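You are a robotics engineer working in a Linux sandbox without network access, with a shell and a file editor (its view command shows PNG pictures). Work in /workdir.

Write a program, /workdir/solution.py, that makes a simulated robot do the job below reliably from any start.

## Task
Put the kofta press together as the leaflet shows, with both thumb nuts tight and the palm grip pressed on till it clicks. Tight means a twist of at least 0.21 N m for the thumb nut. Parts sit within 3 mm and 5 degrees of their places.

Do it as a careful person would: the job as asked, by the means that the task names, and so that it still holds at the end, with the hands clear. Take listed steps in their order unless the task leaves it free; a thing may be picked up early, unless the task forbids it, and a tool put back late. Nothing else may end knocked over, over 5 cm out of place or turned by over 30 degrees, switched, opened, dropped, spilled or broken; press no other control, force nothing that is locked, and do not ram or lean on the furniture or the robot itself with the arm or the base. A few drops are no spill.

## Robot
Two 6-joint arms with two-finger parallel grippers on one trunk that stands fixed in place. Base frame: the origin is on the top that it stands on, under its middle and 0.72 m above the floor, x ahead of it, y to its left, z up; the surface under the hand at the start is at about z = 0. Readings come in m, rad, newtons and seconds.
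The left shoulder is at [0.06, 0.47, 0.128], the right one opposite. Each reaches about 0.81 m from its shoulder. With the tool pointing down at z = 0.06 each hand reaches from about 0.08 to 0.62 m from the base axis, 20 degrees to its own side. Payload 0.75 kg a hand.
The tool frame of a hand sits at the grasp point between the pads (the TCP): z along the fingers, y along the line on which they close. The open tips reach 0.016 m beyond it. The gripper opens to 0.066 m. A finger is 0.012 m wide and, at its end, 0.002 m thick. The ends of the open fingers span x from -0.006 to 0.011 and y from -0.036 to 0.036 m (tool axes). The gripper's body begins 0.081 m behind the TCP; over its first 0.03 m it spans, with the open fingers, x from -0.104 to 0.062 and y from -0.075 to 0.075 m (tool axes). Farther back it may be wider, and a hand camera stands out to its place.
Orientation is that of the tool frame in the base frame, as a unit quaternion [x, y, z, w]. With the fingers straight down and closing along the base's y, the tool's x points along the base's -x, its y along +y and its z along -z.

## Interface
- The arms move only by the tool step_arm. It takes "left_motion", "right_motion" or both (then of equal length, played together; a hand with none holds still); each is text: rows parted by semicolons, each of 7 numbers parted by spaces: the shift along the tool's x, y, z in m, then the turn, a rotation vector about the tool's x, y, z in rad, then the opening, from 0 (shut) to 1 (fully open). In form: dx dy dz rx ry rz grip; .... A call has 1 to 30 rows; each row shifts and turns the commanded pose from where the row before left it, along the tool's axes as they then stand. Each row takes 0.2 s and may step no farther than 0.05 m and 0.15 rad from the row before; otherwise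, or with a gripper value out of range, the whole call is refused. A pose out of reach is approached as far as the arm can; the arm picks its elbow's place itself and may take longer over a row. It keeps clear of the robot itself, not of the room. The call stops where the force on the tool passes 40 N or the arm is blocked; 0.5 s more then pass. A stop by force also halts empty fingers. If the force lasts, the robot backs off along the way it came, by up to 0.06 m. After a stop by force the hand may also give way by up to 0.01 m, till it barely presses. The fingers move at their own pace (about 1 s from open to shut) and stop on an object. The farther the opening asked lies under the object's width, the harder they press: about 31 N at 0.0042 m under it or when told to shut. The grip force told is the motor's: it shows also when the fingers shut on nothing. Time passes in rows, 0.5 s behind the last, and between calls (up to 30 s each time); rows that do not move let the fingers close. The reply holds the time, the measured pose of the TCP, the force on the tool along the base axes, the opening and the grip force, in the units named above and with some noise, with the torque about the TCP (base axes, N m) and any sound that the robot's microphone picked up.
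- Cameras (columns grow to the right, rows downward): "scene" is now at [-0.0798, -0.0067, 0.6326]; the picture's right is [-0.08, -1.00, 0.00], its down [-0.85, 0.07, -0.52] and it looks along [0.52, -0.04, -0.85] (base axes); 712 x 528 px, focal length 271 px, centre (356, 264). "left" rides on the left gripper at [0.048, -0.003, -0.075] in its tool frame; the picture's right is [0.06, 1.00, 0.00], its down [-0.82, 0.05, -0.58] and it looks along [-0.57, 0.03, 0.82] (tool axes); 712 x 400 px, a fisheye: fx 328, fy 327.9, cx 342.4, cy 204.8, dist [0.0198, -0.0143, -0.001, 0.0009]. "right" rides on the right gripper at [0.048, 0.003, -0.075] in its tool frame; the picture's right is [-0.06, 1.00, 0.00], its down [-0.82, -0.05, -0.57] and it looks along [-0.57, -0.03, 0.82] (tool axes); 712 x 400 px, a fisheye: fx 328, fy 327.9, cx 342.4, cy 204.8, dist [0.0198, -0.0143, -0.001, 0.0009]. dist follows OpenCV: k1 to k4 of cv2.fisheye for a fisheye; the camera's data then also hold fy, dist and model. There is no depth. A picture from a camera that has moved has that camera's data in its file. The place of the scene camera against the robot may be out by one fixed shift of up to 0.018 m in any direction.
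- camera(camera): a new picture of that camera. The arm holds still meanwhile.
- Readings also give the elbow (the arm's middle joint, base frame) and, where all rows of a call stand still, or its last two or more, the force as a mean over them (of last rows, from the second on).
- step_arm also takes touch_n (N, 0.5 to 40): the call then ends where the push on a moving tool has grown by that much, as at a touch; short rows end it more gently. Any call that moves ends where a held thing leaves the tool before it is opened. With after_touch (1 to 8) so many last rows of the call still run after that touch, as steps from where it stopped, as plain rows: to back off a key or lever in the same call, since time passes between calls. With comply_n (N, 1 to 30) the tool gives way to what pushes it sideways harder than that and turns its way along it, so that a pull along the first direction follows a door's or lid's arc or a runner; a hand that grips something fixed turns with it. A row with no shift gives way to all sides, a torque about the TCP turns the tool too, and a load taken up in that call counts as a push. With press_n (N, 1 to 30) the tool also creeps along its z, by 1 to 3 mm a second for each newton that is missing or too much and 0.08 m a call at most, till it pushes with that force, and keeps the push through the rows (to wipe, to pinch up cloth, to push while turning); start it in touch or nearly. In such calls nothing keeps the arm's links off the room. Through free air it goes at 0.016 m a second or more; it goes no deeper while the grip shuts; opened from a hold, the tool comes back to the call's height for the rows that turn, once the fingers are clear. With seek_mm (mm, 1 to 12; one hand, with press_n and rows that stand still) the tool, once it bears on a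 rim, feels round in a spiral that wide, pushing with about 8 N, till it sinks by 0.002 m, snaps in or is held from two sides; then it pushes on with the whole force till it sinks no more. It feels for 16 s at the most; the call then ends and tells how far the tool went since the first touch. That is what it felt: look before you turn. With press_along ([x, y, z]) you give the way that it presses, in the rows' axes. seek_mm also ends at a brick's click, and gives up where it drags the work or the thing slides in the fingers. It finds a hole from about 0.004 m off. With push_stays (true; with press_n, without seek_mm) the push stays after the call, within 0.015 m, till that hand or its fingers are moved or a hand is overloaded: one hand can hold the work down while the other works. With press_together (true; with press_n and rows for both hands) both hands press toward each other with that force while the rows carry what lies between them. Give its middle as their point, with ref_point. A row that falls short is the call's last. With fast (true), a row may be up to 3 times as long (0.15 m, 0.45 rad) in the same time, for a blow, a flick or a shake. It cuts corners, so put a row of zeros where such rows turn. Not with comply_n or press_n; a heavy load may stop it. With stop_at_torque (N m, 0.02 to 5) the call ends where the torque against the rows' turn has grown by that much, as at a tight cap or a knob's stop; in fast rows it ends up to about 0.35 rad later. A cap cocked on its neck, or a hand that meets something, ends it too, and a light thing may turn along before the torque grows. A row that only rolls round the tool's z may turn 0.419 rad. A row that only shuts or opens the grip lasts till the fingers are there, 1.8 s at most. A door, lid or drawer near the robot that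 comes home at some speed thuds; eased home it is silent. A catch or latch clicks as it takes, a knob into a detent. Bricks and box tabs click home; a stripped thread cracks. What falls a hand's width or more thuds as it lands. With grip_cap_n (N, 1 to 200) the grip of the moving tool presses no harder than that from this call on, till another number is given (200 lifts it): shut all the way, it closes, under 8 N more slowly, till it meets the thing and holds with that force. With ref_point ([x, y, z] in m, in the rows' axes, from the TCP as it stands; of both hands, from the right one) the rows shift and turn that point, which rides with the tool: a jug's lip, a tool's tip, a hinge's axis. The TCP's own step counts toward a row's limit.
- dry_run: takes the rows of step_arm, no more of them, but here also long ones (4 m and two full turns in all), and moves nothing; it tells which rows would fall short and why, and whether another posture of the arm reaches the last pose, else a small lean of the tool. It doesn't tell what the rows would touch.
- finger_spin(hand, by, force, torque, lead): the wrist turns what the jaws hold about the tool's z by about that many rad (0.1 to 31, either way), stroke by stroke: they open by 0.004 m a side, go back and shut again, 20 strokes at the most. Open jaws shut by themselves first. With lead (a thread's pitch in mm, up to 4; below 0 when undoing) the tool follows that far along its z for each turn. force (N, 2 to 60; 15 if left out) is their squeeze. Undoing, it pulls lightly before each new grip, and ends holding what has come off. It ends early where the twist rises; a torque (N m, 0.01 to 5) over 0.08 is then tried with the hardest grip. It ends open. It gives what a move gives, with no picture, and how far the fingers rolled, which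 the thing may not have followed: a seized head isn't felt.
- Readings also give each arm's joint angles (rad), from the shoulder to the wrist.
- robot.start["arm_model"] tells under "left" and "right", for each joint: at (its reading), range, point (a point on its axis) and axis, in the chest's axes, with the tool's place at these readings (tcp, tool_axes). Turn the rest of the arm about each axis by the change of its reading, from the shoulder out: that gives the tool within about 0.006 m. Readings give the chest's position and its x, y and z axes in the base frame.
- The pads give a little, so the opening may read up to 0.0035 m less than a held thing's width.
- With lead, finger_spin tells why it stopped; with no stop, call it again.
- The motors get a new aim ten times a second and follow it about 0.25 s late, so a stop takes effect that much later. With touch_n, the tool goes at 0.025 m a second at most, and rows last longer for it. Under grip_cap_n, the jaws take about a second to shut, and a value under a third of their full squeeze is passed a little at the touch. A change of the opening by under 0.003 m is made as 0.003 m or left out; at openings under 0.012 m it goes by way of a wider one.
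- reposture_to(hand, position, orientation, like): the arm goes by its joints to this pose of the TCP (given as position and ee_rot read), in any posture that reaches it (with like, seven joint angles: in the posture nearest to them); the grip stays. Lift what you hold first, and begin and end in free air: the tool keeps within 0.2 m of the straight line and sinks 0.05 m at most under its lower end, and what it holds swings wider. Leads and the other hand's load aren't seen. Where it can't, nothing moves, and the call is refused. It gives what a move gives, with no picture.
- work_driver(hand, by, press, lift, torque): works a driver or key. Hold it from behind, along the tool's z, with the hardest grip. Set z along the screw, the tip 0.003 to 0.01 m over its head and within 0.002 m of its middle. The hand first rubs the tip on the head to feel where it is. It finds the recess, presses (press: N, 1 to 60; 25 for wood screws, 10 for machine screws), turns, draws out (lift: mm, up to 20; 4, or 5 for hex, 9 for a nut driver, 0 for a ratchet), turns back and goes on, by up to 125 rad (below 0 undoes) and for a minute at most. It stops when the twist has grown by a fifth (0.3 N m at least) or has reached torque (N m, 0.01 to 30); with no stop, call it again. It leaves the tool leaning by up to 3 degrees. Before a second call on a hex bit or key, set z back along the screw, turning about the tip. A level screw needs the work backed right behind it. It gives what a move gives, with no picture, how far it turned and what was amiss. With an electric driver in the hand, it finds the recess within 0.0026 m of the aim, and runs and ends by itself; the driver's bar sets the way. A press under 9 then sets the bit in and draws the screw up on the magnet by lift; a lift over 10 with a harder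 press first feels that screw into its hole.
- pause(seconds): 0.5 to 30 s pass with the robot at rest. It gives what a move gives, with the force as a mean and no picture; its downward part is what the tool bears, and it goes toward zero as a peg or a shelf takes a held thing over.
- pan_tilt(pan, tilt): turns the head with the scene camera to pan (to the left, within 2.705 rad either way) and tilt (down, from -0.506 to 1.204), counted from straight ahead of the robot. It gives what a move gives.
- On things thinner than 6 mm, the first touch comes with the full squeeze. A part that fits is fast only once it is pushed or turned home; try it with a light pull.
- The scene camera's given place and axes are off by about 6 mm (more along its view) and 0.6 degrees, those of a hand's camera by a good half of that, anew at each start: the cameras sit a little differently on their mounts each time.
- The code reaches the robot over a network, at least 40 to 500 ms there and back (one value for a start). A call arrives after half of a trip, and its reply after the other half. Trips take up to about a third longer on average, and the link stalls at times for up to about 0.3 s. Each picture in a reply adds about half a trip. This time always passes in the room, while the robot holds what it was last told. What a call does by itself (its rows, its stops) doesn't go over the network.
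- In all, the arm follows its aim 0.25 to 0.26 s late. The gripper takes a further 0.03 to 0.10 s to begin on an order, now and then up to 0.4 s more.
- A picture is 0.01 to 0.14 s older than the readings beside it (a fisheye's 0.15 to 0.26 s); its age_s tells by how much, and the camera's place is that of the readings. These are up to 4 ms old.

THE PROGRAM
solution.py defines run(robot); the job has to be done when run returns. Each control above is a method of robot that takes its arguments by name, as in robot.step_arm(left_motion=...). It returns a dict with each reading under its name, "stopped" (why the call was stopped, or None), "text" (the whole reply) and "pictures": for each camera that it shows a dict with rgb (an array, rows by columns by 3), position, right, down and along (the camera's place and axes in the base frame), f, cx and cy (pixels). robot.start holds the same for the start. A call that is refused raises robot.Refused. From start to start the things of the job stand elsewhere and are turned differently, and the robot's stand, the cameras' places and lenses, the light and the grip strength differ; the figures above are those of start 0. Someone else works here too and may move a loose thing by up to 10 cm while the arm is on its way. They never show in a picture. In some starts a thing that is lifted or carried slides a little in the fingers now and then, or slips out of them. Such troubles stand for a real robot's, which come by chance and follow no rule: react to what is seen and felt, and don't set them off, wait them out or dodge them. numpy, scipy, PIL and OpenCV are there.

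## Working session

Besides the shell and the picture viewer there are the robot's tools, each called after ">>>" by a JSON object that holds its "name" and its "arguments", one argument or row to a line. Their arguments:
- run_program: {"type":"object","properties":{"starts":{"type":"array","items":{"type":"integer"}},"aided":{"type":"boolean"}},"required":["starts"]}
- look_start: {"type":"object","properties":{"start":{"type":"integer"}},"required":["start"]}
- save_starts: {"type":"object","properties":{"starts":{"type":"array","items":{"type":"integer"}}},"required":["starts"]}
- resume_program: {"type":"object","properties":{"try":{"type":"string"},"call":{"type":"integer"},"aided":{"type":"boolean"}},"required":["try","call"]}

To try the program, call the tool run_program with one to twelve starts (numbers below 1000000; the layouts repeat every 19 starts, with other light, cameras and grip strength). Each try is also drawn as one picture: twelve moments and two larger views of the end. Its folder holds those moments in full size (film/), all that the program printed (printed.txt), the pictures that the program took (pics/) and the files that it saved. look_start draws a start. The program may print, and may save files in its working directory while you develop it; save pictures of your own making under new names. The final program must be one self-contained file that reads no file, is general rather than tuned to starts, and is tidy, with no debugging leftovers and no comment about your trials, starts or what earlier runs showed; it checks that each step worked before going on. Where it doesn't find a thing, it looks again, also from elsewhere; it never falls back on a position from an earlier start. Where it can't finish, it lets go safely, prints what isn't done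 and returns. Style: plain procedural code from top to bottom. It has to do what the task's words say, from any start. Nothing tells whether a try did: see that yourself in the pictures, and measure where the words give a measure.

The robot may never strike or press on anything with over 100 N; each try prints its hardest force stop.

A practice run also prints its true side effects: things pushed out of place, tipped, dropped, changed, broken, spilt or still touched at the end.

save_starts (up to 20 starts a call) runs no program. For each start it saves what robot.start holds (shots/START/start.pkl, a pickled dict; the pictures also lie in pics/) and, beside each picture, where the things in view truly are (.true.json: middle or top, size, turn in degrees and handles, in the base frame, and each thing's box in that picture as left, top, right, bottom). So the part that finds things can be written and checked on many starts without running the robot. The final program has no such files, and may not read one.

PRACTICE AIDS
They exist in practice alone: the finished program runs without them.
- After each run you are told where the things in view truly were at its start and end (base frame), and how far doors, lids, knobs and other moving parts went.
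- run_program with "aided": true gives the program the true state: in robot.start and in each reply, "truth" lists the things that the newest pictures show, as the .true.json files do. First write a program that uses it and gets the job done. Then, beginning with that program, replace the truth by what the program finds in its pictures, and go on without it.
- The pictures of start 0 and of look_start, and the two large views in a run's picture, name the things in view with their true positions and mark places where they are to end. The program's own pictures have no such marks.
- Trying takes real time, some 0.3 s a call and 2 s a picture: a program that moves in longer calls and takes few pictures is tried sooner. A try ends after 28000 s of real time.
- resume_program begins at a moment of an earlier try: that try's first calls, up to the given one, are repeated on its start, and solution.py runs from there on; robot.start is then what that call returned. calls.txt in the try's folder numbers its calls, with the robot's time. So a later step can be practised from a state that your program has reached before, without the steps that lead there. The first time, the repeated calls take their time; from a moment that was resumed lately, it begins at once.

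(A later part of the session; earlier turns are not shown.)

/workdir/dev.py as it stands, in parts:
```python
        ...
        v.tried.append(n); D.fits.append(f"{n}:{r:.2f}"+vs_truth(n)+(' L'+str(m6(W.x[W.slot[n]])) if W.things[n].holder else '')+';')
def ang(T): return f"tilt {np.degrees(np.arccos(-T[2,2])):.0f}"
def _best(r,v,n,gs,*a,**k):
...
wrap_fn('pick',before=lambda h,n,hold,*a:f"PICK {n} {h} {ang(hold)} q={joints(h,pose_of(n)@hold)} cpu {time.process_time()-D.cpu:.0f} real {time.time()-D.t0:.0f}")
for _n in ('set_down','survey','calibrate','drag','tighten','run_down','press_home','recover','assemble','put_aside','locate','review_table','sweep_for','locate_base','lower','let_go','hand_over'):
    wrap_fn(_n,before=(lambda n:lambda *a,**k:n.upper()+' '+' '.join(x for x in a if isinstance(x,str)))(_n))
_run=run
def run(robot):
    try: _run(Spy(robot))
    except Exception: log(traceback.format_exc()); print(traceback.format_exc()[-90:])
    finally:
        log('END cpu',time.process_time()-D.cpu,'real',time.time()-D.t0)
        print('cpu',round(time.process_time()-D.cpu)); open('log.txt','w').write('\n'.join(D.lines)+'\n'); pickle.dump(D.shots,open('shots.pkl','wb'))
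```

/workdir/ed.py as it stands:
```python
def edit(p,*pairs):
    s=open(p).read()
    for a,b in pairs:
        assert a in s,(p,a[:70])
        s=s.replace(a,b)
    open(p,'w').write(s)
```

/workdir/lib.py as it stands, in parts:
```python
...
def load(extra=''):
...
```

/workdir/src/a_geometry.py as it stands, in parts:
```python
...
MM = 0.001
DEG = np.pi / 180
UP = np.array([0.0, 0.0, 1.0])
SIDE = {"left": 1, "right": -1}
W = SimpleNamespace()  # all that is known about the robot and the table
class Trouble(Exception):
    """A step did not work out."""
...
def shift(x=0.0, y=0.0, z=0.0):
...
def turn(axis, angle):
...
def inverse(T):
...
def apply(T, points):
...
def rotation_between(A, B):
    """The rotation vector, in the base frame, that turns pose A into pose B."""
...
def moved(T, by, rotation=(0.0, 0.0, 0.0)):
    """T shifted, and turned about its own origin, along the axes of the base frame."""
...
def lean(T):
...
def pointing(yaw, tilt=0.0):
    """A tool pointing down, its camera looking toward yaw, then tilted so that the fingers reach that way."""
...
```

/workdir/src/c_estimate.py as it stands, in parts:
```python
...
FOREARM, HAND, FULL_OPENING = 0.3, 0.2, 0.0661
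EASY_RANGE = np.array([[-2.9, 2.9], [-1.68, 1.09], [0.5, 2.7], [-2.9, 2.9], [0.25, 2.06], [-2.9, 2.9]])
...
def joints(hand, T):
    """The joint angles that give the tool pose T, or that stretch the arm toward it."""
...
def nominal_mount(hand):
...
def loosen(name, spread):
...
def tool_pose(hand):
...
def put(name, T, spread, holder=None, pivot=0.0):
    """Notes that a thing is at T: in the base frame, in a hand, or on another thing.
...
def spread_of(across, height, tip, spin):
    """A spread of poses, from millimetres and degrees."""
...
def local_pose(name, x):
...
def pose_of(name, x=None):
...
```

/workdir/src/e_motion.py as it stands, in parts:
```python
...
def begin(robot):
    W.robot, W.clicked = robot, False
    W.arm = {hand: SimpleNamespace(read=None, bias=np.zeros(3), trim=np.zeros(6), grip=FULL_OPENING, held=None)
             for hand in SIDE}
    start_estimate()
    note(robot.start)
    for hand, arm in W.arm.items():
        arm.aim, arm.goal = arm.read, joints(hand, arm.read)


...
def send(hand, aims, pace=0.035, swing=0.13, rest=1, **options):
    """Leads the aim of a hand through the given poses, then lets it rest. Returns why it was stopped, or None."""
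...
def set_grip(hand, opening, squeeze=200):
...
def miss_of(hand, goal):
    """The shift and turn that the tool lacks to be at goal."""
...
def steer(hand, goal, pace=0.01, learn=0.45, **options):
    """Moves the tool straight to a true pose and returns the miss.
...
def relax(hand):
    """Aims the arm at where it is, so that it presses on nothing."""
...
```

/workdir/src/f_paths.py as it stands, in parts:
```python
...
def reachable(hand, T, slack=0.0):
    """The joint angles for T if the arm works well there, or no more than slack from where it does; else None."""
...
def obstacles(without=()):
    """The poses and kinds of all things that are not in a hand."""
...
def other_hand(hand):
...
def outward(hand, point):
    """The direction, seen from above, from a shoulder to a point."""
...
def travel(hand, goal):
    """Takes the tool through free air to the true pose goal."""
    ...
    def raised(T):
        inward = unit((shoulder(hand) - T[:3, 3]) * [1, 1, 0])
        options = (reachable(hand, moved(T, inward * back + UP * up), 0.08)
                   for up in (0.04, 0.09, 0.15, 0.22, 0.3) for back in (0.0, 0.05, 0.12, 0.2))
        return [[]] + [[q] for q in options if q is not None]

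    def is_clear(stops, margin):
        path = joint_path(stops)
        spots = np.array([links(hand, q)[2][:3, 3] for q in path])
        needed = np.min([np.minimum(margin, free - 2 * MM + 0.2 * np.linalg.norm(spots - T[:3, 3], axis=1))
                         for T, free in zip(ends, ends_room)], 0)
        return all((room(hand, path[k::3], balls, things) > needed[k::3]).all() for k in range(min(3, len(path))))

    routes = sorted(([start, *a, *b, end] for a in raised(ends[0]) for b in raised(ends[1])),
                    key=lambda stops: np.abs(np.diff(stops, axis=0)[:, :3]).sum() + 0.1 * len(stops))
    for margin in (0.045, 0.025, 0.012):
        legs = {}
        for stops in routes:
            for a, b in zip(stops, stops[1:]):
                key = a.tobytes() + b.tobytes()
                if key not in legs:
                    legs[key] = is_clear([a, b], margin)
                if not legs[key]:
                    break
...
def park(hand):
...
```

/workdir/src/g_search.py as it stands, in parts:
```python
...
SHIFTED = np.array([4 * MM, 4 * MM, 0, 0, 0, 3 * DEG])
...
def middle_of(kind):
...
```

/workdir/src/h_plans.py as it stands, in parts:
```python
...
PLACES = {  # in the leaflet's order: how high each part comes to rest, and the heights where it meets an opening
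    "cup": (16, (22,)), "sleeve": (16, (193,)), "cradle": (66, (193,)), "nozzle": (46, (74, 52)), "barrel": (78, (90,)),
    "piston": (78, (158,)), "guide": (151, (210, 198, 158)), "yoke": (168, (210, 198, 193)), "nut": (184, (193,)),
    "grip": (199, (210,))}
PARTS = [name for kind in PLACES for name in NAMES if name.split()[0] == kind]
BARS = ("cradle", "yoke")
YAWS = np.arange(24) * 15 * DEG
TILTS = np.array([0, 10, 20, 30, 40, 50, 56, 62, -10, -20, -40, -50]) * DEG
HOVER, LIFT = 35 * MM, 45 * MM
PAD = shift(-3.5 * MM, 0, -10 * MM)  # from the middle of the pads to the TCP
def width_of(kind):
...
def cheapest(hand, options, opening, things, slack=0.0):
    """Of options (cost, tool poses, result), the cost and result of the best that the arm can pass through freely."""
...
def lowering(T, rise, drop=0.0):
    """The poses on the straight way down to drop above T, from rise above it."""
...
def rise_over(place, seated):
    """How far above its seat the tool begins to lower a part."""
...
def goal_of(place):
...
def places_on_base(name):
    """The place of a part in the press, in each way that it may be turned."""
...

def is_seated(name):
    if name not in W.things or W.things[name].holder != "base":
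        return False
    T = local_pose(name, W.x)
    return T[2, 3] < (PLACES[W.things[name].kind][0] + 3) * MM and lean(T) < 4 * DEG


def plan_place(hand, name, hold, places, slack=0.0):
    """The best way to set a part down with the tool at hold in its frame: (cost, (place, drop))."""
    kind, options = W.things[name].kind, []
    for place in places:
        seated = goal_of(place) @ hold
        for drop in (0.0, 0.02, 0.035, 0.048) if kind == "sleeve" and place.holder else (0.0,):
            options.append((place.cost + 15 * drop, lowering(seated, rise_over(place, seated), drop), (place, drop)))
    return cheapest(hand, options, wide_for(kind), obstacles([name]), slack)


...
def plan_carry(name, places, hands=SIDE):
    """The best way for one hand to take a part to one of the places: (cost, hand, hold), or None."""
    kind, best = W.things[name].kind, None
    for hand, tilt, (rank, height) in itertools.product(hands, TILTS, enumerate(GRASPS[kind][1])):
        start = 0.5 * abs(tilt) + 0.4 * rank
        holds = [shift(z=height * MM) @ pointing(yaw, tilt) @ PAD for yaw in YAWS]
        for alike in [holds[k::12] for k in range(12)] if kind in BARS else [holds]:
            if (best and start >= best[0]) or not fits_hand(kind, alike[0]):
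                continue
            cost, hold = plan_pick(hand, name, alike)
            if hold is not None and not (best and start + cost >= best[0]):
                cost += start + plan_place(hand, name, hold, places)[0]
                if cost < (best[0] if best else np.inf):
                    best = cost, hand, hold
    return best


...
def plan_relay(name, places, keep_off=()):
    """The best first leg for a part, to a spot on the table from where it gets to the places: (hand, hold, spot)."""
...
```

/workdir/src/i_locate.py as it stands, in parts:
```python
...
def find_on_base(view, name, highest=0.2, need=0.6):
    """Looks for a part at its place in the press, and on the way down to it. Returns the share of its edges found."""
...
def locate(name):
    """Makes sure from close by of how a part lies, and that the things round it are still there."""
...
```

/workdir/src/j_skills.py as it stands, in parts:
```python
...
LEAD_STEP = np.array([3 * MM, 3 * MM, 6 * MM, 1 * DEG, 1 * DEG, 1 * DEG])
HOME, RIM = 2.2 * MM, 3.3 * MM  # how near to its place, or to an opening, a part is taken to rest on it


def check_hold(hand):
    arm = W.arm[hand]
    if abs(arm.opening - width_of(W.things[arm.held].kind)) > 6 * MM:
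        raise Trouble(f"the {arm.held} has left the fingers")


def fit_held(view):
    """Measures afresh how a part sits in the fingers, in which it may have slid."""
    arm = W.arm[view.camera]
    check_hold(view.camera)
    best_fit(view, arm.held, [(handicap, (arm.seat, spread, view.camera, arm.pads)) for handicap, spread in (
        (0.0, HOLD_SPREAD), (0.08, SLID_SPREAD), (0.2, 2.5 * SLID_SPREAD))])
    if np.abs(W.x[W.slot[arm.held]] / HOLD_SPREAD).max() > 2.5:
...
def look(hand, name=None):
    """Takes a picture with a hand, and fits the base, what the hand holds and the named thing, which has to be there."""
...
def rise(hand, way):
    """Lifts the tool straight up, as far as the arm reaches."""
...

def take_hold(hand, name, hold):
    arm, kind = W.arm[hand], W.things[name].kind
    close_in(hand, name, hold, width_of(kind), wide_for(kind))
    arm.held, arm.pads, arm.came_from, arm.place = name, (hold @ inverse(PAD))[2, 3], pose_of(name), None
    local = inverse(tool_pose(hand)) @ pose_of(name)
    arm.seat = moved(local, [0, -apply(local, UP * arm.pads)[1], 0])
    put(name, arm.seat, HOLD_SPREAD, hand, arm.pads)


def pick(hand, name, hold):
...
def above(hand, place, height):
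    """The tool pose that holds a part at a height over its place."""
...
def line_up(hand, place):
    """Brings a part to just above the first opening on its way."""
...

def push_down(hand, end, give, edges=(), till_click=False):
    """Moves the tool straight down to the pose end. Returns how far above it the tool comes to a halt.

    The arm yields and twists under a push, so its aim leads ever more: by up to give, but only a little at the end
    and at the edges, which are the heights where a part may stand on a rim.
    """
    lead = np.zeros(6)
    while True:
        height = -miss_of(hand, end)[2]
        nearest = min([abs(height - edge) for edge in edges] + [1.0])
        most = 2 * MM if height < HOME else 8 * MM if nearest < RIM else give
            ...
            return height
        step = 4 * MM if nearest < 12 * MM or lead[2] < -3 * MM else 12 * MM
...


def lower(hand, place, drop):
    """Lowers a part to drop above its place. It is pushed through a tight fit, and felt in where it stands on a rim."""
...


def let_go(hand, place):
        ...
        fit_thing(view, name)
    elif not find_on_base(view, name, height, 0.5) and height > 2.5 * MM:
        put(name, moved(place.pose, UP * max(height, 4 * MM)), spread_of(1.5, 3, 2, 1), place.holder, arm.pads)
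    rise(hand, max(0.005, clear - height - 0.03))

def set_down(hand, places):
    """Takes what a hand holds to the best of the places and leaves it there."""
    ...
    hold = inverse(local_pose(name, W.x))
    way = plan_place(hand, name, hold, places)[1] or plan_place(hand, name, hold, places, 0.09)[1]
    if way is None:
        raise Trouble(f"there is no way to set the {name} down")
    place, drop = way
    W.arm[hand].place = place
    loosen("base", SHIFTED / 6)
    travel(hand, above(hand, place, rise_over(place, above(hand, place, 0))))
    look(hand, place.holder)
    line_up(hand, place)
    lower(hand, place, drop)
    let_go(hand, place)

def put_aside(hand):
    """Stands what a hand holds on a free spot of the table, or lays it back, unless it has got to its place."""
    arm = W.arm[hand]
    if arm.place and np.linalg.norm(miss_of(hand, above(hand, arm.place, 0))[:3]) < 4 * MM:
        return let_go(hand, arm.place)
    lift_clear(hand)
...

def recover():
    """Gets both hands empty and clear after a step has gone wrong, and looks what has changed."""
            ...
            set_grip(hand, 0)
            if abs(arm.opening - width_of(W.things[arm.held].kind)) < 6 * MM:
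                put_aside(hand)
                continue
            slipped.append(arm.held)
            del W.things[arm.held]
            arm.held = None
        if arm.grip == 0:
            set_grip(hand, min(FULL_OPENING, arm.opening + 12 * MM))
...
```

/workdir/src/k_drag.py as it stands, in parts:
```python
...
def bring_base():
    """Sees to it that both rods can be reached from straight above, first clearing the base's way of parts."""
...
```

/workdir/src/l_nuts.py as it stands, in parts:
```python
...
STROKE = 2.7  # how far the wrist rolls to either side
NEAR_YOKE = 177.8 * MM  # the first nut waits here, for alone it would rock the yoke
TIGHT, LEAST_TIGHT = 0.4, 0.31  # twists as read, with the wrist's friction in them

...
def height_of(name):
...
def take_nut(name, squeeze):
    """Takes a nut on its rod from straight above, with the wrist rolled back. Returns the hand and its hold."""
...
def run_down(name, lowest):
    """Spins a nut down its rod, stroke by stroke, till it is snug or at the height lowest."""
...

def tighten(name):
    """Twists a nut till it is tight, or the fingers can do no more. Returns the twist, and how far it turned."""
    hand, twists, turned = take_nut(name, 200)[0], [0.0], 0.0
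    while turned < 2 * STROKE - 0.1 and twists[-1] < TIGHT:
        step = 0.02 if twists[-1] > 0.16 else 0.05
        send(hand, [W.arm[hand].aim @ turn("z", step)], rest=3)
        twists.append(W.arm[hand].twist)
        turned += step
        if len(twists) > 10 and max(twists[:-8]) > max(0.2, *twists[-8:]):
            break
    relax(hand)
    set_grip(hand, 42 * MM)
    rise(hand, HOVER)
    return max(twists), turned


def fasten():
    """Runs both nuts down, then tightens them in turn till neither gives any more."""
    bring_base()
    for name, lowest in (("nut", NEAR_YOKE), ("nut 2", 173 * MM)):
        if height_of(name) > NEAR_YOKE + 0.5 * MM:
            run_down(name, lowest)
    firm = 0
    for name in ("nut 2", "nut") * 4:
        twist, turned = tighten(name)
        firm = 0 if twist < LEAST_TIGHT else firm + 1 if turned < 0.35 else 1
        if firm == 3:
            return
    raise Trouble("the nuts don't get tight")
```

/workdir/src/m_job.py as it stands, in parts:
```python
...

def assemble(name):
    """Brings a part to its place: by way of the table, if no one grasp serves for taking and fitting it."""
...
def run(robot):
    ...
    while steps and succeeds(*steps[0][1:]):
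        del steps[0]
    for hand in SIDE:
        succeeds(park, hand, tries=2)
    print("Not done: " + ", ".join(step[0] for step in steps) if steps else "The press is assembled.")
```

```bash
cd /workdir && python - <<'E'
from ed import edit
s=open('src/j_skills.py').read()
a=s.index('def push_down('); b=s.index('def lower(')
s=s[:a]+'''def push_down(hand, end, give, rims=(), till_click=False):
    """Moves the tool straight down to the pose end. Returns how far above it the tool comes to a halt.

    The arm yields and twists under a push, so its aim leads ever more: by up to give, but only a little at the end
    and at the heights rims, where a part may stand on the edge of an opening.
    """
    lead, height = np.zeros(6), np.inf
    while True:
        before, height = height, -miss_of(hand, end)[2]
        nearest = min([abs(height - rim) for rim in rims] + [1.0])
        most = 2 * MM if before - 0.4 * MM < height < HOME else 8 * MM if nearest < RIM else give
        if height < 0.5 * MM or lead[2] < -most or W.arm[hand].force[2] > 35 or (till_click and W.clicked):
            return height
        step = 4 * MM if min(nearest, height) < 12 * MM or lead[2] < -3 * MM else 12 * MM
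        goal = moved(end, UP * max(height - step, -1.5 * MM))
        steer(hand, moved(goal, lead[:3], lead[3:]), learn=0)
        lead += 0.5 * miss_of(hand, goal).clip(-LEAD_STEP, LEAD_STEP)


'''+s[b:]
open('src/j_skills.py','w').write(s)
edit('src/j_skills.py',
('''    arm = W.arm[hand]
    for attempt in range(5):
        edges = [entry - drop for entry in place.entries]
        height = push_down(hand, above(hand, place, drop), 50 * MM if place.holder else 4 * MM, edges)
        if height < HOME or not place.holder or min(abs(height - edge) for edge in edges) > RIM:
''','''    arm, rims = W.arm[hand], [entry - drop for entry in place.entries]
    for attempt in range(5):
        height = push_down(hand, above(hand, place, drop), 50 * MM if place.holder else 4 * MM, rims)
        if height < HOME or not place.holder or min(abs(height - rim) for rim in rims) > RIM:
'''),
('''    elif not find_on_base(view, name, height, 0.5) and height > 2.5 * MM:
        put(name, moved(place.pose, UP * max(height, 4 * MM)), spread_of(1.5, 3, 2, 1), place.holder, arm.pads)
''','''    elif not (find_on_base(view, name, height, 0.55) or find_on_base(view, name, need=0.62)):
        put(name, moved(place.pose, UP * max(height, 8 * MM)), spread_of(1.5, 3, 2, 1), place.holder, arm.pads)
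'''),
('''    W.arm[hand].place = place
    loosen("base", SHIFTED / 6)
    travel(hand, above(hand, place, rise_over(place, above(hand, place, 0))))
    look(hand, place.holder)
    line_up(hand, place)
''','''    W.arm[hand].place = place
    if not is_guided(pose_of(name), place):
        loosen("base", SHIFTED / 6)
        travel(hand, above(hand, place, rise_over(place, above(hand, place, 0))))
        look(hand, place.holder)
        line_up(hand, place)
'''),
('''    if arm.place and np.linalg.norm(miss_of(hand, above(hand, arm.place, 0))[:3]) < 4 * MM:
''','''    if arm.place and is_guided(pose_of(arm.held), arm.place):
'''),
('''def recover():''','''def give_up(hand):
    """Lowers what a hand holds straight down till it touches, and leaves it there."""
    arm, start = W.arm[hand], tool_pose(hand)
    push_down(hand, moved(start, -UP * (start[2, 3] - 20 * MM)), 8 * MM)
    relax(hand)
    set_grip(hand, FULL_OPENING)
    del W.things[arm.held]
    arm.held = None


def recover():'''),
('''            if abs(arm.opening - width_of(W.things[arm.held].kind)) < 6 * MM:
                put_aside(hand)
                continue
            slipped.append(arm.held)
            del W.things[arm.held]
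            arm.held = None
''','''            if abs(arm.opening - width_of(W.things[arm.held].kind)) > 6 * MM:
                slipped.append(arm.held)
                del W.things[arm.held]
                arm.held = None
            elif arm.tries < 3:
                arm.tries += 1
                put_aside(hand)
            else:
                give_up(hand)
'''),
('''arm.came_from, arm.place = name, (hold @ inverse(PAD))[2, 3], pose_of(name), None
''','''arm.came_from = name, (hold @ inverse(PAD))[2, 3], pose_of(name)
    arm.place, arm.tries = None, 0
'''),
('''def take_hold(hand, name, hold):
    arm, kind = W.arm[hand], W.things[name].kind
''','''def take_hold(hand, name, hold):
    arm, kind = W.arm[hand], W.things[name].kind
    W.grasp = hand, np.arcsin(hold[2, 0])
'''),
)
edit('src/h_plans.py',
('''"nozzle": (46, (74, 52)), "barrel": (78, (90,)),
    "piston": (78, (158,)), "guide": (151, (210, 198, 158)), "yoke": (168, (210, 198, 193)), "nut": (184, (193,)),
    "grip": (199, (210,))}''','''"nozzle": (46, (74,)), "barrel": (78, (90,)),
    "piston": (78, (158,)), "guide": (151, (210,)), "yoke": (168, (210, 193)), "nut": (184, (193,)), "grip": (199, (210,))}'''),
('''def is_seated(name):
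    if name not in W.things or W.things[name].holder != "base":
        return False
    T = local_pose(name, W.x)
    return T[2, 3] < (PLACES[W.things[name].kind][0] + 3) * MM and lean(T) < 4 * DEG
''','''def is_seated(name, leeway=3 * MM):
    if name not in W.things or W.things[name].holder != "base":
        return False
    T = local_pose(name, W.x)
    return T[2, 3] < PLACES[W.things[name].kind][0] * MM + leeway and lean(T) < 4 * DEG


def is_guided(T, place):
    """Whether a part at T has entered the first opening on the way to a place, or is there."""
    way = (T - goal_of(place))[:3, 3]
    return np.hypot(*way[:2]) < 6 * MM and way[2] < max(place.entries[0] - RIM, HOME) and lean(inverse(T) @ goal_of(place)) < 0.2
'''),
('''        seated = goal_of(place) @ hold
        for drop in (0.0, 0.02, 0.035, 0.048) if kind == "sleeve" and place.holder else (0.0,):
''','''        seated = goal_of(place) @ hold
        if kind in TALL and place.holder and (seated @ nominal_mount(hand))[2, 2] > -0.52 + 3 * slack:
            continue
        for drop in (0.0, 0.02, 0.035, 0.048) if kind == "sleeve" and place.holder else (0.0, 0.007, 0.014)[:1 + 2 * (slack > 0.1)]:
'''),
('''BARS = ("cradle", "yoke")
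''','''BARS = ("cradle", "yoke")
TALL = ("barrel", "piston")  # held so high that the hand's camera has to look down to see the base
HOME, RIM = 2.2 * MM, 3.3 * MM  # how near to its place, or to an opening, a part is taken to rest on it
'''),
('''        start = 0.5 * abs(tilt) + 0.4 * rank
''','''        failures = sum(np.exp(-abs(tilt - tried) / 0.3) for other, tried in W.failed if other == hand)
        start = 0.5 * abs(tilt) + 0.4 * rank + 0.6 * failures
'''),
)
edit('src/j_skills.py',('''HOME, RIM = 2.2 * MM, 3.3 * MM  # how near to its place, or to an opening, a part is taken to rest on it
''',''),
('''    way = plan_place(hand, name, hold, places)[1] or plan_place(hand, name, hold, places, 0.09)[1]
''','''    way = next(filter(None, (plan_place(hand, name, hold, places, slack)[1] for slack in (0.0, 0.06, 0.12))), None)
'''))
edit('src/h_plans.py',("> -0.52 + 3 * slack","> -0.52 + slack"))
edit('src/f_paths.py',
('''        options = (reachable(hand, moved(T, inward * back + UP * up), 0.08)
                   for up in (0.04, 0.09, 0.15, 0.22, 0.3) for back in (0.0, 0.05, 0.12, 0.2))
        return [[]] + [[q] for q in options if q is not None]
''','''        return [[]] + [[joints(hand, moved(T, inward * back + UP * up)).clip(*(EASY_RANGE + [-0.08, 0.08]).T)]
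                       for up in (0.04, 0.09, 0.15, 0.22, 0.3) for back in (0.0, 0.05, 0.12, 0.2)]
'''),
("for margin in (0.045, 0.025, 0.012):","for margin in (0.045, 0.025, 0.012, 0.004):"))
edit('src/e_motion.py',("    W.robot, W.clicked = robot, False\n","    W.robot, W.clicked, W.failed = robot, False, []\n"))
s=open('src/l_nuts.py').read()
a=s.index('def tighten(')
s=s[:a]+'''def tighten(name):
    """Twists a nut till it is tight, or the fingers slip on it. Returns the twist, and how far the wrist rolled."""
    hand = take_nut(name, 200)[0]
    arm, before, most, turned, most_at = W.arm[hand], 0.0, 0.0, 0.0, 0.0
    while turned < 2 * STROKE - 0.2 and most < TIGHT and (most < LEAST_TIGHT or turned < most_at + 1.2):
        step = np.clip((TIGHT + 0.05 - max(before, arm.twist)) / 2.7, 0.025, 0.12)
        before = arm.twist if turned else 0.0
        send(hand, [arm.aim @ turn("z", step)], rest=3)
        turned += step
        if (before + arm.twist) / 2 > most:
            most, most_at = (before + arm.twist) / 2, turned
    relax(hand)
    set_grip(hand, 42 * MM)
    rise(hand, HOVER)
    return most, most_at


def fasten():
    """Runs both nuts down, then tightens them in turn till neither gives any more."""
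    bring_base()
    for name, lowest in (("nut", NEAR_YOKE), ("nut 2", 173 * MM)):
        if height_of(name) > NEAR_YOKE + 0.5 * MM:
            run_down(name, lowest)
    firm = 0
    for name in ("nut 2", "nut") * 4:
        twist, turned = tighten(name)
        firm = firm + 1 if twist > LEAST_TIGHT else 0
        if firm >= 3 and turned < 0.8:
            return
    raise Trouble("the nuts don't get tight")
'''
s=s.replace("TIGHT, LEAST_TIGHT = 0.4, 0.31","TIGHT, LEAST_TIGHT = 0.39, 0.33")
open('src/l_nuts.py','w').write(s)
s=open('src/m_job.py').read()
a=s.index('def assemble('); b=s.index('def run(')
s=s[:a]+'''def push_on(name, place):
    """Takes hold of a part that has stuck on its way into its place, and pushes it on."""
    plan = plan_carry(name, [place])
    if not plan:
        raise Trouble(f"no hand can push the {name} on")
    take_hold(plan[1], name, plan[2])
    look(plan[1])
    set_down(plan[1], [place])


def carry(name, places):
    """Takes a part to one of the places, or to the table if no one grasp serves for taking and fitting it."""
    plan, kind = plan_carry(name, places), W.things[name].kind
    if not plan and kind in ("sleeve", "barrel") and lean(pose_of(name)) > 1:  # both ends are alike
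        put(name, pose_of(name) @ shift(*2 * middle_of(kind)) @ turn("y", np.pi), spread_of(2, 0.3, 0.1, 2))
        plan = plan_carry(name, places)
    hand, hold, places = (*plan[1:], places) if plan else plan_relay(name, places)
    pick(hand, name, hold)
    set_down(hand, places)


def assemble(name):
    """Brings a part to its place, and sees that it sits there."""
    for attempt in range(5):
        bring_base()
        if not is_seated(name):
            locate(name)
        if is_seated(name, (3 + 0.5 * attempt) * MM):
            seat = shift(W.things[name].anchor[0, 3], 0, PLACES[W.things[name].kind][0] * MM)
            return put(name, seat, spread_of(1, 1, 0.5, 0.5), "base")
        T, places = pose_of(name), places_on_base(name)
        entered = [place for place in places if is_guided(T, place)]
        if entered:
            push_on(name, min(entered, key=lambda place: np.linalg.norm(rotation_between(goal_of(place), T))))
        else:
            carry(name, places)
    raise Trouble(f"the {name} isn't in its place")


def click_grip():
    """Presses on the top of the palm grip with shut fingers, till it clicks."""
    def touch(hand, yaw, tilt):
        top = apply(pose_of("grip"), UP * 27 * MM)
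        return shift(*top) @ pointing(outward(hand, top) + yaw, tilt) @ shift(-4 * MM, 0, -16 * MM)

    assemble("grip")
    if W.clicked:
        return
    ways = [cheapest(hand, [(2 * tilt, lowering(touch(hand, yaw, tilt), HOVER), (hand, yaw, tilt))
                            for yaw in YAWS for tilt in TILTS[:4]], 0, obstacles(["grip"])) for hand in SIDE]
    way = min(ways, key=lambda way: way[0])[1]
    if way is None:
        raise Trouble("no hand can press on the palm grip")
    hand = way[0]
    park(other_hand(hand))
    W.arm[hand].grip = FULL_OPENING
    travel(hand, moved(touch(*way), UP * HOVER))
    look(hand, "grip")
    set_grip(hand, 0)
    for up in (20, 10, 6):
        steer(hand, moved(touch(*way), UP * up * MM))
    push_down(hand, moved(touch(*way), -UP * 10 * MM), 80 * MM, till_click=True)
    relax(hand)
    rise(hand, HOVER)
    if not W.clicked:
        raise Trouble("the palm grip hasn't clicked")


def succeeds(step, *arguments, tries=6):
    """Tries a step several times, getting clear in between and avoiding the grasps that have failed."""
    for _ in range(tries):
        W.grasp = None
        try:
            step(*arguments)
            return True
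        except (Trouble, W.robot.Refused) as trouble:
            print(f"Trouble: {trouble}")
            if step is not recover:
                W.failed += [W.grasp] if W.grasp else []
                succeeds(recover, tries=6)
    return False


'''+s[b:]
s=s.replace('''        del steps[0]
''','''        del steps[0]
        W.failed, W.clicked = [], False
''')
open('src/m_job.py','w').write(s)
edit('dev.py',("'press_home',","'push_on','click_grip','give_up',"),("np.arccos(-T[2,2])","np.arccos(np.clip(-T[2,2],-1,1))"))
E
python build.py; python und.py; python - <<'E'
import lib,numpy as np
g=lib.load(); globals().update(g)
for t in (0.5,-0.5): print(np.arcsin((shift(z=.01)@pointing(1.0,t)@PAD)[2,0]))
E
```

```text
2111 lines
undefined []
unused ['run']
long [1250, 1267, 1277, 1285, 1319, 1417, 1443]
-0.5000000000000001
0.4999999999999999
```

```bash
cd /workdir && grep -n "arcsin" src/*.py && wc -l src/*.py && ls
```

```text
src/j_skills.py:85:    W.grasp = hand, np.arcsin(hold[2, 0])
   94 src/a_geometry.py
  143 src/b_shapes.py
  133 src/c_estimate.py
  318 src/d_vision.py
  108 src/e_motion.py
  180 src/f_paths.py
  197 src/g_search.py
  181 src/h_plans.py
   95 src/i_locate.py
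  242 src/j_skills.py
  110 src/k_drag.py
   79 src/l_nuts.py
  133 src/m_job.py
 2013 total
__pycache__
a.txt
b.txt
build.py
dev.py
e1.py
ed.py
explore1.py
explore2.py
f13.sh
f9.sh
lg.sh
lib.py
lw.sh
meas.py
old
pics
resume.py
runs
sh.py
shots
solution.py
src
start0
t1.py
t10.py
t11.py
t12.py
t13.py
t14.py
t2.py
t3.py
t4.py
t5.py
t6.py
t7.py
t8.py
t9.py
tr.py
und.py
v
vis.py
x1.py
x2.py
xb.py
```

```bash
cd /workdir && cat src/j_skills.py
```

```text
# ---------------------------------------------------------------- picking and setting down

HOLD_SPREAD = np.array([1 * MM, 0.4 * MM, 1 * MM, 0.7 * DEG, 0.8 * DEG, 1.5 * DEG])
SLID_SPREAD = np.array([3 * MM, 0.5 * MM, 4 * MM, 2 * DEG, 6 * DEG, 3 * DEG])
LEAD_STEP = np.array([3 * MM, 3 * MM, 6 * MM, 1 * DEG, 1 * DEG, 1 * DEG])


def check_hold(hand):
    arm = W.arm[hand]
    if abs(arm.opening - width_of(W.things[arm.held].kind)) > 6 * MM:
        raise Trouble(f"the {arm.held} has left the fingers")


def fit_held(view):
    """Measures afresh how a part sits in the fingers, in which it may have slid."""
    arm = W.arm[view.camera]
    check_hold(view.camera)
    best_fit(view, arm.held, [(handicap, (arm.seat, spread, view.camera, arm.pads)) for handicap, spread in (
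        (0.0, HOLD_SPREAD), (0.08, SLID_SPREAD), (0.2, 2.5 * SLID_SPREAD))])
    if np.abs(W.x[W.slot[arm.held]] / HOLD_SPREAD).max() > 2.5:
        arm.seat = local_pose(arm.held, W.x)


def look(hand, name=None):
    """Takes a picture with a hand, and fits the base, what the hand holds and the named thing, which has to be there."""
    view, before = picture(hand), pose_of("base")
    if W.arm[hand].held:
        fit_held(view)
    share = fit_base(view)
    if name not in (None, "base"):
        share = best_fit(view, name, [(0.0, 0 * SHIFTED), (0.1, SHIFTED)])
    if name and not share:
        raise Trouble(f"the {name} is not where it was")
    if np.abs(pose_of("base") - before)[:3].dot([ROD_X, 0, 0, 1]).max() > 15 * MM:
        raise Trouble("the base has moved")


def close_in(hand, name, hold, width, opening, squeeze=200):
    """Takes the tool to hold in a thing's frame, looking on the way, and shuts the fingers on the given width."""
    arm = W.arm[hand]
    park(other_hand(hand))
    arm.grip = FULL_OPENING

    def grasp(back=0.0):
        return pose_of(name) @ hold @ shift(z=-back)

    travel(hand, grasp(HOVER))
    loosen(name, spread_of(1.5, 0, 0, 1))
    look(hand, name)
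    arm.grip = opening
    for back in (25 * MM, 18 * MM):
        steer(hand, grasp(back))
    look(hand, name)
    for back in (14, 12, 11, 10, 9.5):
        miss = steer(hand, grasp(back * MM))
        if abs(miss[:3] @ grasp()[:3, 1]) < 0.2 * (opening - width):
            break
    for back in (4 * MM, 0):
        steer(hand, grasp(back))
    set_grip(hand, 0, squeeze)
    if abs(arm.opening - width + 1.5 * MM) > 4 * MM:
        raise Trouble(f"the {name} is not between the fingers")


def rise(hand, way):
    """Lifts the tool straight up, as far as the arm reaches."""
    start = tool_pose(hand)
    for up in np.linspace(0, way, int(way / 0.05) + 2)[1:]:
        if reachable(hand, moved(start, UP * up), 0.12) is not None:
            steer(hand, moved(start, UP * up), pace=0.015, learn=0)


def lift_clear(hand):
    """Lifts what a hand holds off the table, or out of the press."""
    T = pose_of(W.arm[hand].held)
    spot = apply(inverse(pose_of("base")), T[:3, 3])
    in_press = abs(spot[0]) < ROD_X + 0.015 and abs(spot[1]) < 0.015
    rise(hand, max(0.01, PLACES[W.things[W.arm[hand].held].kind][1][0] * MM + 0.02 - T[2, 3]) if in_press else LIFT)


def take_hold(hand, name, hold):
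    arm, kind = W.arm[hand], W.things[name].kind
    W.grasp = hand, np.arcsin(hold[2, 0])
    close_in(hand, name, hold, width_of(kind), wide_for(kind))
    arm.held, arm.pads, arm.came_from = name, (hold @ inverse(PAD))[2, 3], pose_of(name)
    arm.place, arm.tries = None, 0
    local = inverse(tool_pose(hand)) @ pose_of(name)
    arm.seat = moved(local, [0, -apply(local, UP * arm.pads)[1], 0])
    put(name, arm.seat, HOLD_SPREAD, hand, arm.pads)


def pick(hand, name, hold):
    take_hold(hand, name, hold)
    lift_clear(hand)
    look(hand)


def above(hand, place, height):
    """The tool pose that holds a part at a height over its place."""
    return moved(goal_of(place) @ inverse(local_pose(W.arm[hand].held, W.x)), UP * height)


def height_over(hand, place):
    return -miss_of(hand, above(hand, place, 0))[2]


def line_up(hand, place):
    """Brings a part to just above the first opening on its way."""
    entry = place.entries[0]
    for height in [*np.arange(height_over(hand, place), entry + 12 * MM, -0.04)[1:], entry + 12 * MM, entry + 8 * MM]:
        steer(hand, above(hand, place, height))
    look(hand, place.holder)
    for height in (6, 5, 4, 3.5, 3, 2.5, 2):
        if np.hypot(*steer(hand, above(hand, place, entry + height * MM))[:2]) < 0.7 * MM:
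            break
    if place.holder:
        look(hand, place.holder)


def push_down(hand, end, give, rims=(), till_click=False):
    """Moves the tool straight down to the pose end. Returns how far above it the tool comes to a halt.

    The arm yields and twists under a push, so its aim leads ever more: by up to give, but only a little at the end
    and at the heights rims, where a part may stand on the edge of an opening.
    """
    lead, height = np.zeros(6), np.inf
    while True:
        before, height = height, -miss_of(hand, end)[2]
        nearest = min([abs(height - rim) for rim in rims] + [1.0])
        most = 2 * MM if before - 0.4 * MM < height < HOME else 8 * MM if nearest < RIM else give
        if height < 0.5 * MM or lead[2] < -most or W.arm[hand].force[2] > 35 or (till_click and W.clicked):
            return height
        step = 4 * MM if min(nearest, height) < 12 * MM or lead[2] < -3 * MM else 12 * MM
        goal = moved(end, UP * max(height - step, -1.5 * MM))
        steer(hand, moved(goal, lead[:3], lead[3:]), learn=0)
        lead += 0.5 * miss_of(hand, goal).clip(-LEAD_STEP, LEAD_STEP)


def lower(hand, place, drop):
    """Lowers a part to drop above its place. It is pushed through a tight fit, and felt in where it stands on a rim."""
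    arm, rims = W.arm[hand], [entry - drop for entry in place.entries]
    for attempt in range(5):
        height = push_down(hand, above(hand, place, drop), 50 * MM if place.holder else 4 * MM, rims)
        if height < HOME or not place.holder or min(abs(height - rim) for rim in rims) > RIM:
            return
        relax(hand)
        if attempt % 2:
            send(hand, [], rest=3, press_n=6, seek_mm=3, press_along=list(-arm.aim[2, :3]))
            arm.aim = arm.read
            look(hand)
        else:
            for up in (6, 5, 4):
                steer(hand, above(hand, place, drop + height + up * MM))
                look(hand)
    raise Trouble(f"the {arm.held} doesn't go in")


def let_go(hand, place):
    """Opens the fingers, draws the hand off and looks where the part has come to rest."""
    arm = W.arm[hand]
    name, kind = arm.held, W.things[arm.held].kind
    relax(hand)
    look(hand)
    height, clear = height_over(hand, place), rise_over(place, above(hand, place, 0))
    set_grip(hand, wide_for(kind))
    put(name, place.pose, spread_of(1.5, 1, 1, 1), place.holder, arm.pads)
    arm.held = None
    rise(hand, 0.03)
    view = picture(hand)
    fit_base(view)
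    if not place.holder:
        fit_thing(view, name)
    elif not (find_on_base(view, name, height, 0.55) or find_on_base(view, name, need=0.62)):
        put(name, moved(place.pose, UP * max(height, 8 * MM)), spread_of(1.5, 3, 2, 1), place.holder, arm.pads)
    rise(hand, max(0.005, clear - height - 0.03))


def set_down(hand, places):
    """Takes what a hand holds to the best of the places and leaves it there."""
    name = W.arm[hand].held
    hold = inverse(local_pose(name, W.x))
    way = next(filter(None, (plan_place(hand, name, hold, places, slack)[1] for slack in (0.0, 0.06, 0.12))), None)
    if way is None:
        raise Trouble(f"there is no way to set the {name} down")
    place, drop = way
    W.arm[hand].place = place
    if not is_guided(pose_of(name), place):
        loosen("base", SHIFTED / 6)
        travel(hand, above(hand, place, rise_over(place, above(hand, place, 0))))
        look(hand, place.holder)
        line_up(hand, place)
    lower(hand, place, drop)
    let_go(hand, place)


def put_aside(hand):
    """Stands what a hand holds on a free spot of the table, or lays it back, unless it has got to its place."""
    arm = W.arm[hand]
    if arm.place and is_guided(pose_of(arm.held), arm.place):
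        return let_go(hand, arm.place)
    lift_clear(hand)
    look(hand)
    places = [place for spot in table_spots(arm.held, (hand, hand)) for place in spot]
    set_down(hand, places + [on_table(arm.came_from, 5.0)] * int(arm.came_from[2, 3] < 0.06))


def give_up(hand):
    """Lowers what a hand holds straight down till it touches, and leaves it there."""
    arm, start = W.arm[hand], tool_pose(hand)
    push_down(hand, moved(start, -UP * (start[2, 3] - 20 * MM)), 8 * MM)
    relax(hand)
    set_grip(hand, FULL_OPENING)
    del W.things[arm.held]
    arm.held = None


def recover():
    """Gets both hands empty and clear after a step has gone wrong, and looks what has changed."""
    slipped = []
    for hand, arm in W.arm.items():
        relax(hand)
        if arm.held:
            set_grip(hand, 0)
            if abs(arm.opening - width_of(W.things[arm.held].kind)) > 6 * MM:
                slipped.append(arm.held)
                del W.things[arm.held]
                arm.held = None
            elif arm.tries < 3:
                arm.tries += 1
                put_aside(hand)
            else:
                give_up(hand)
        if arm.grip == 0:
            set_grip(hand, min(FULL_OPENING, arm.opening + 12 * MM))
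        if tool_pose(hand)[2, 3] < 0.26:
            rise(hand, 0.04)
    for name in slipped:
        find_on_base(locate_base(), name)
    if "base" in W.things:
        review_table()
```

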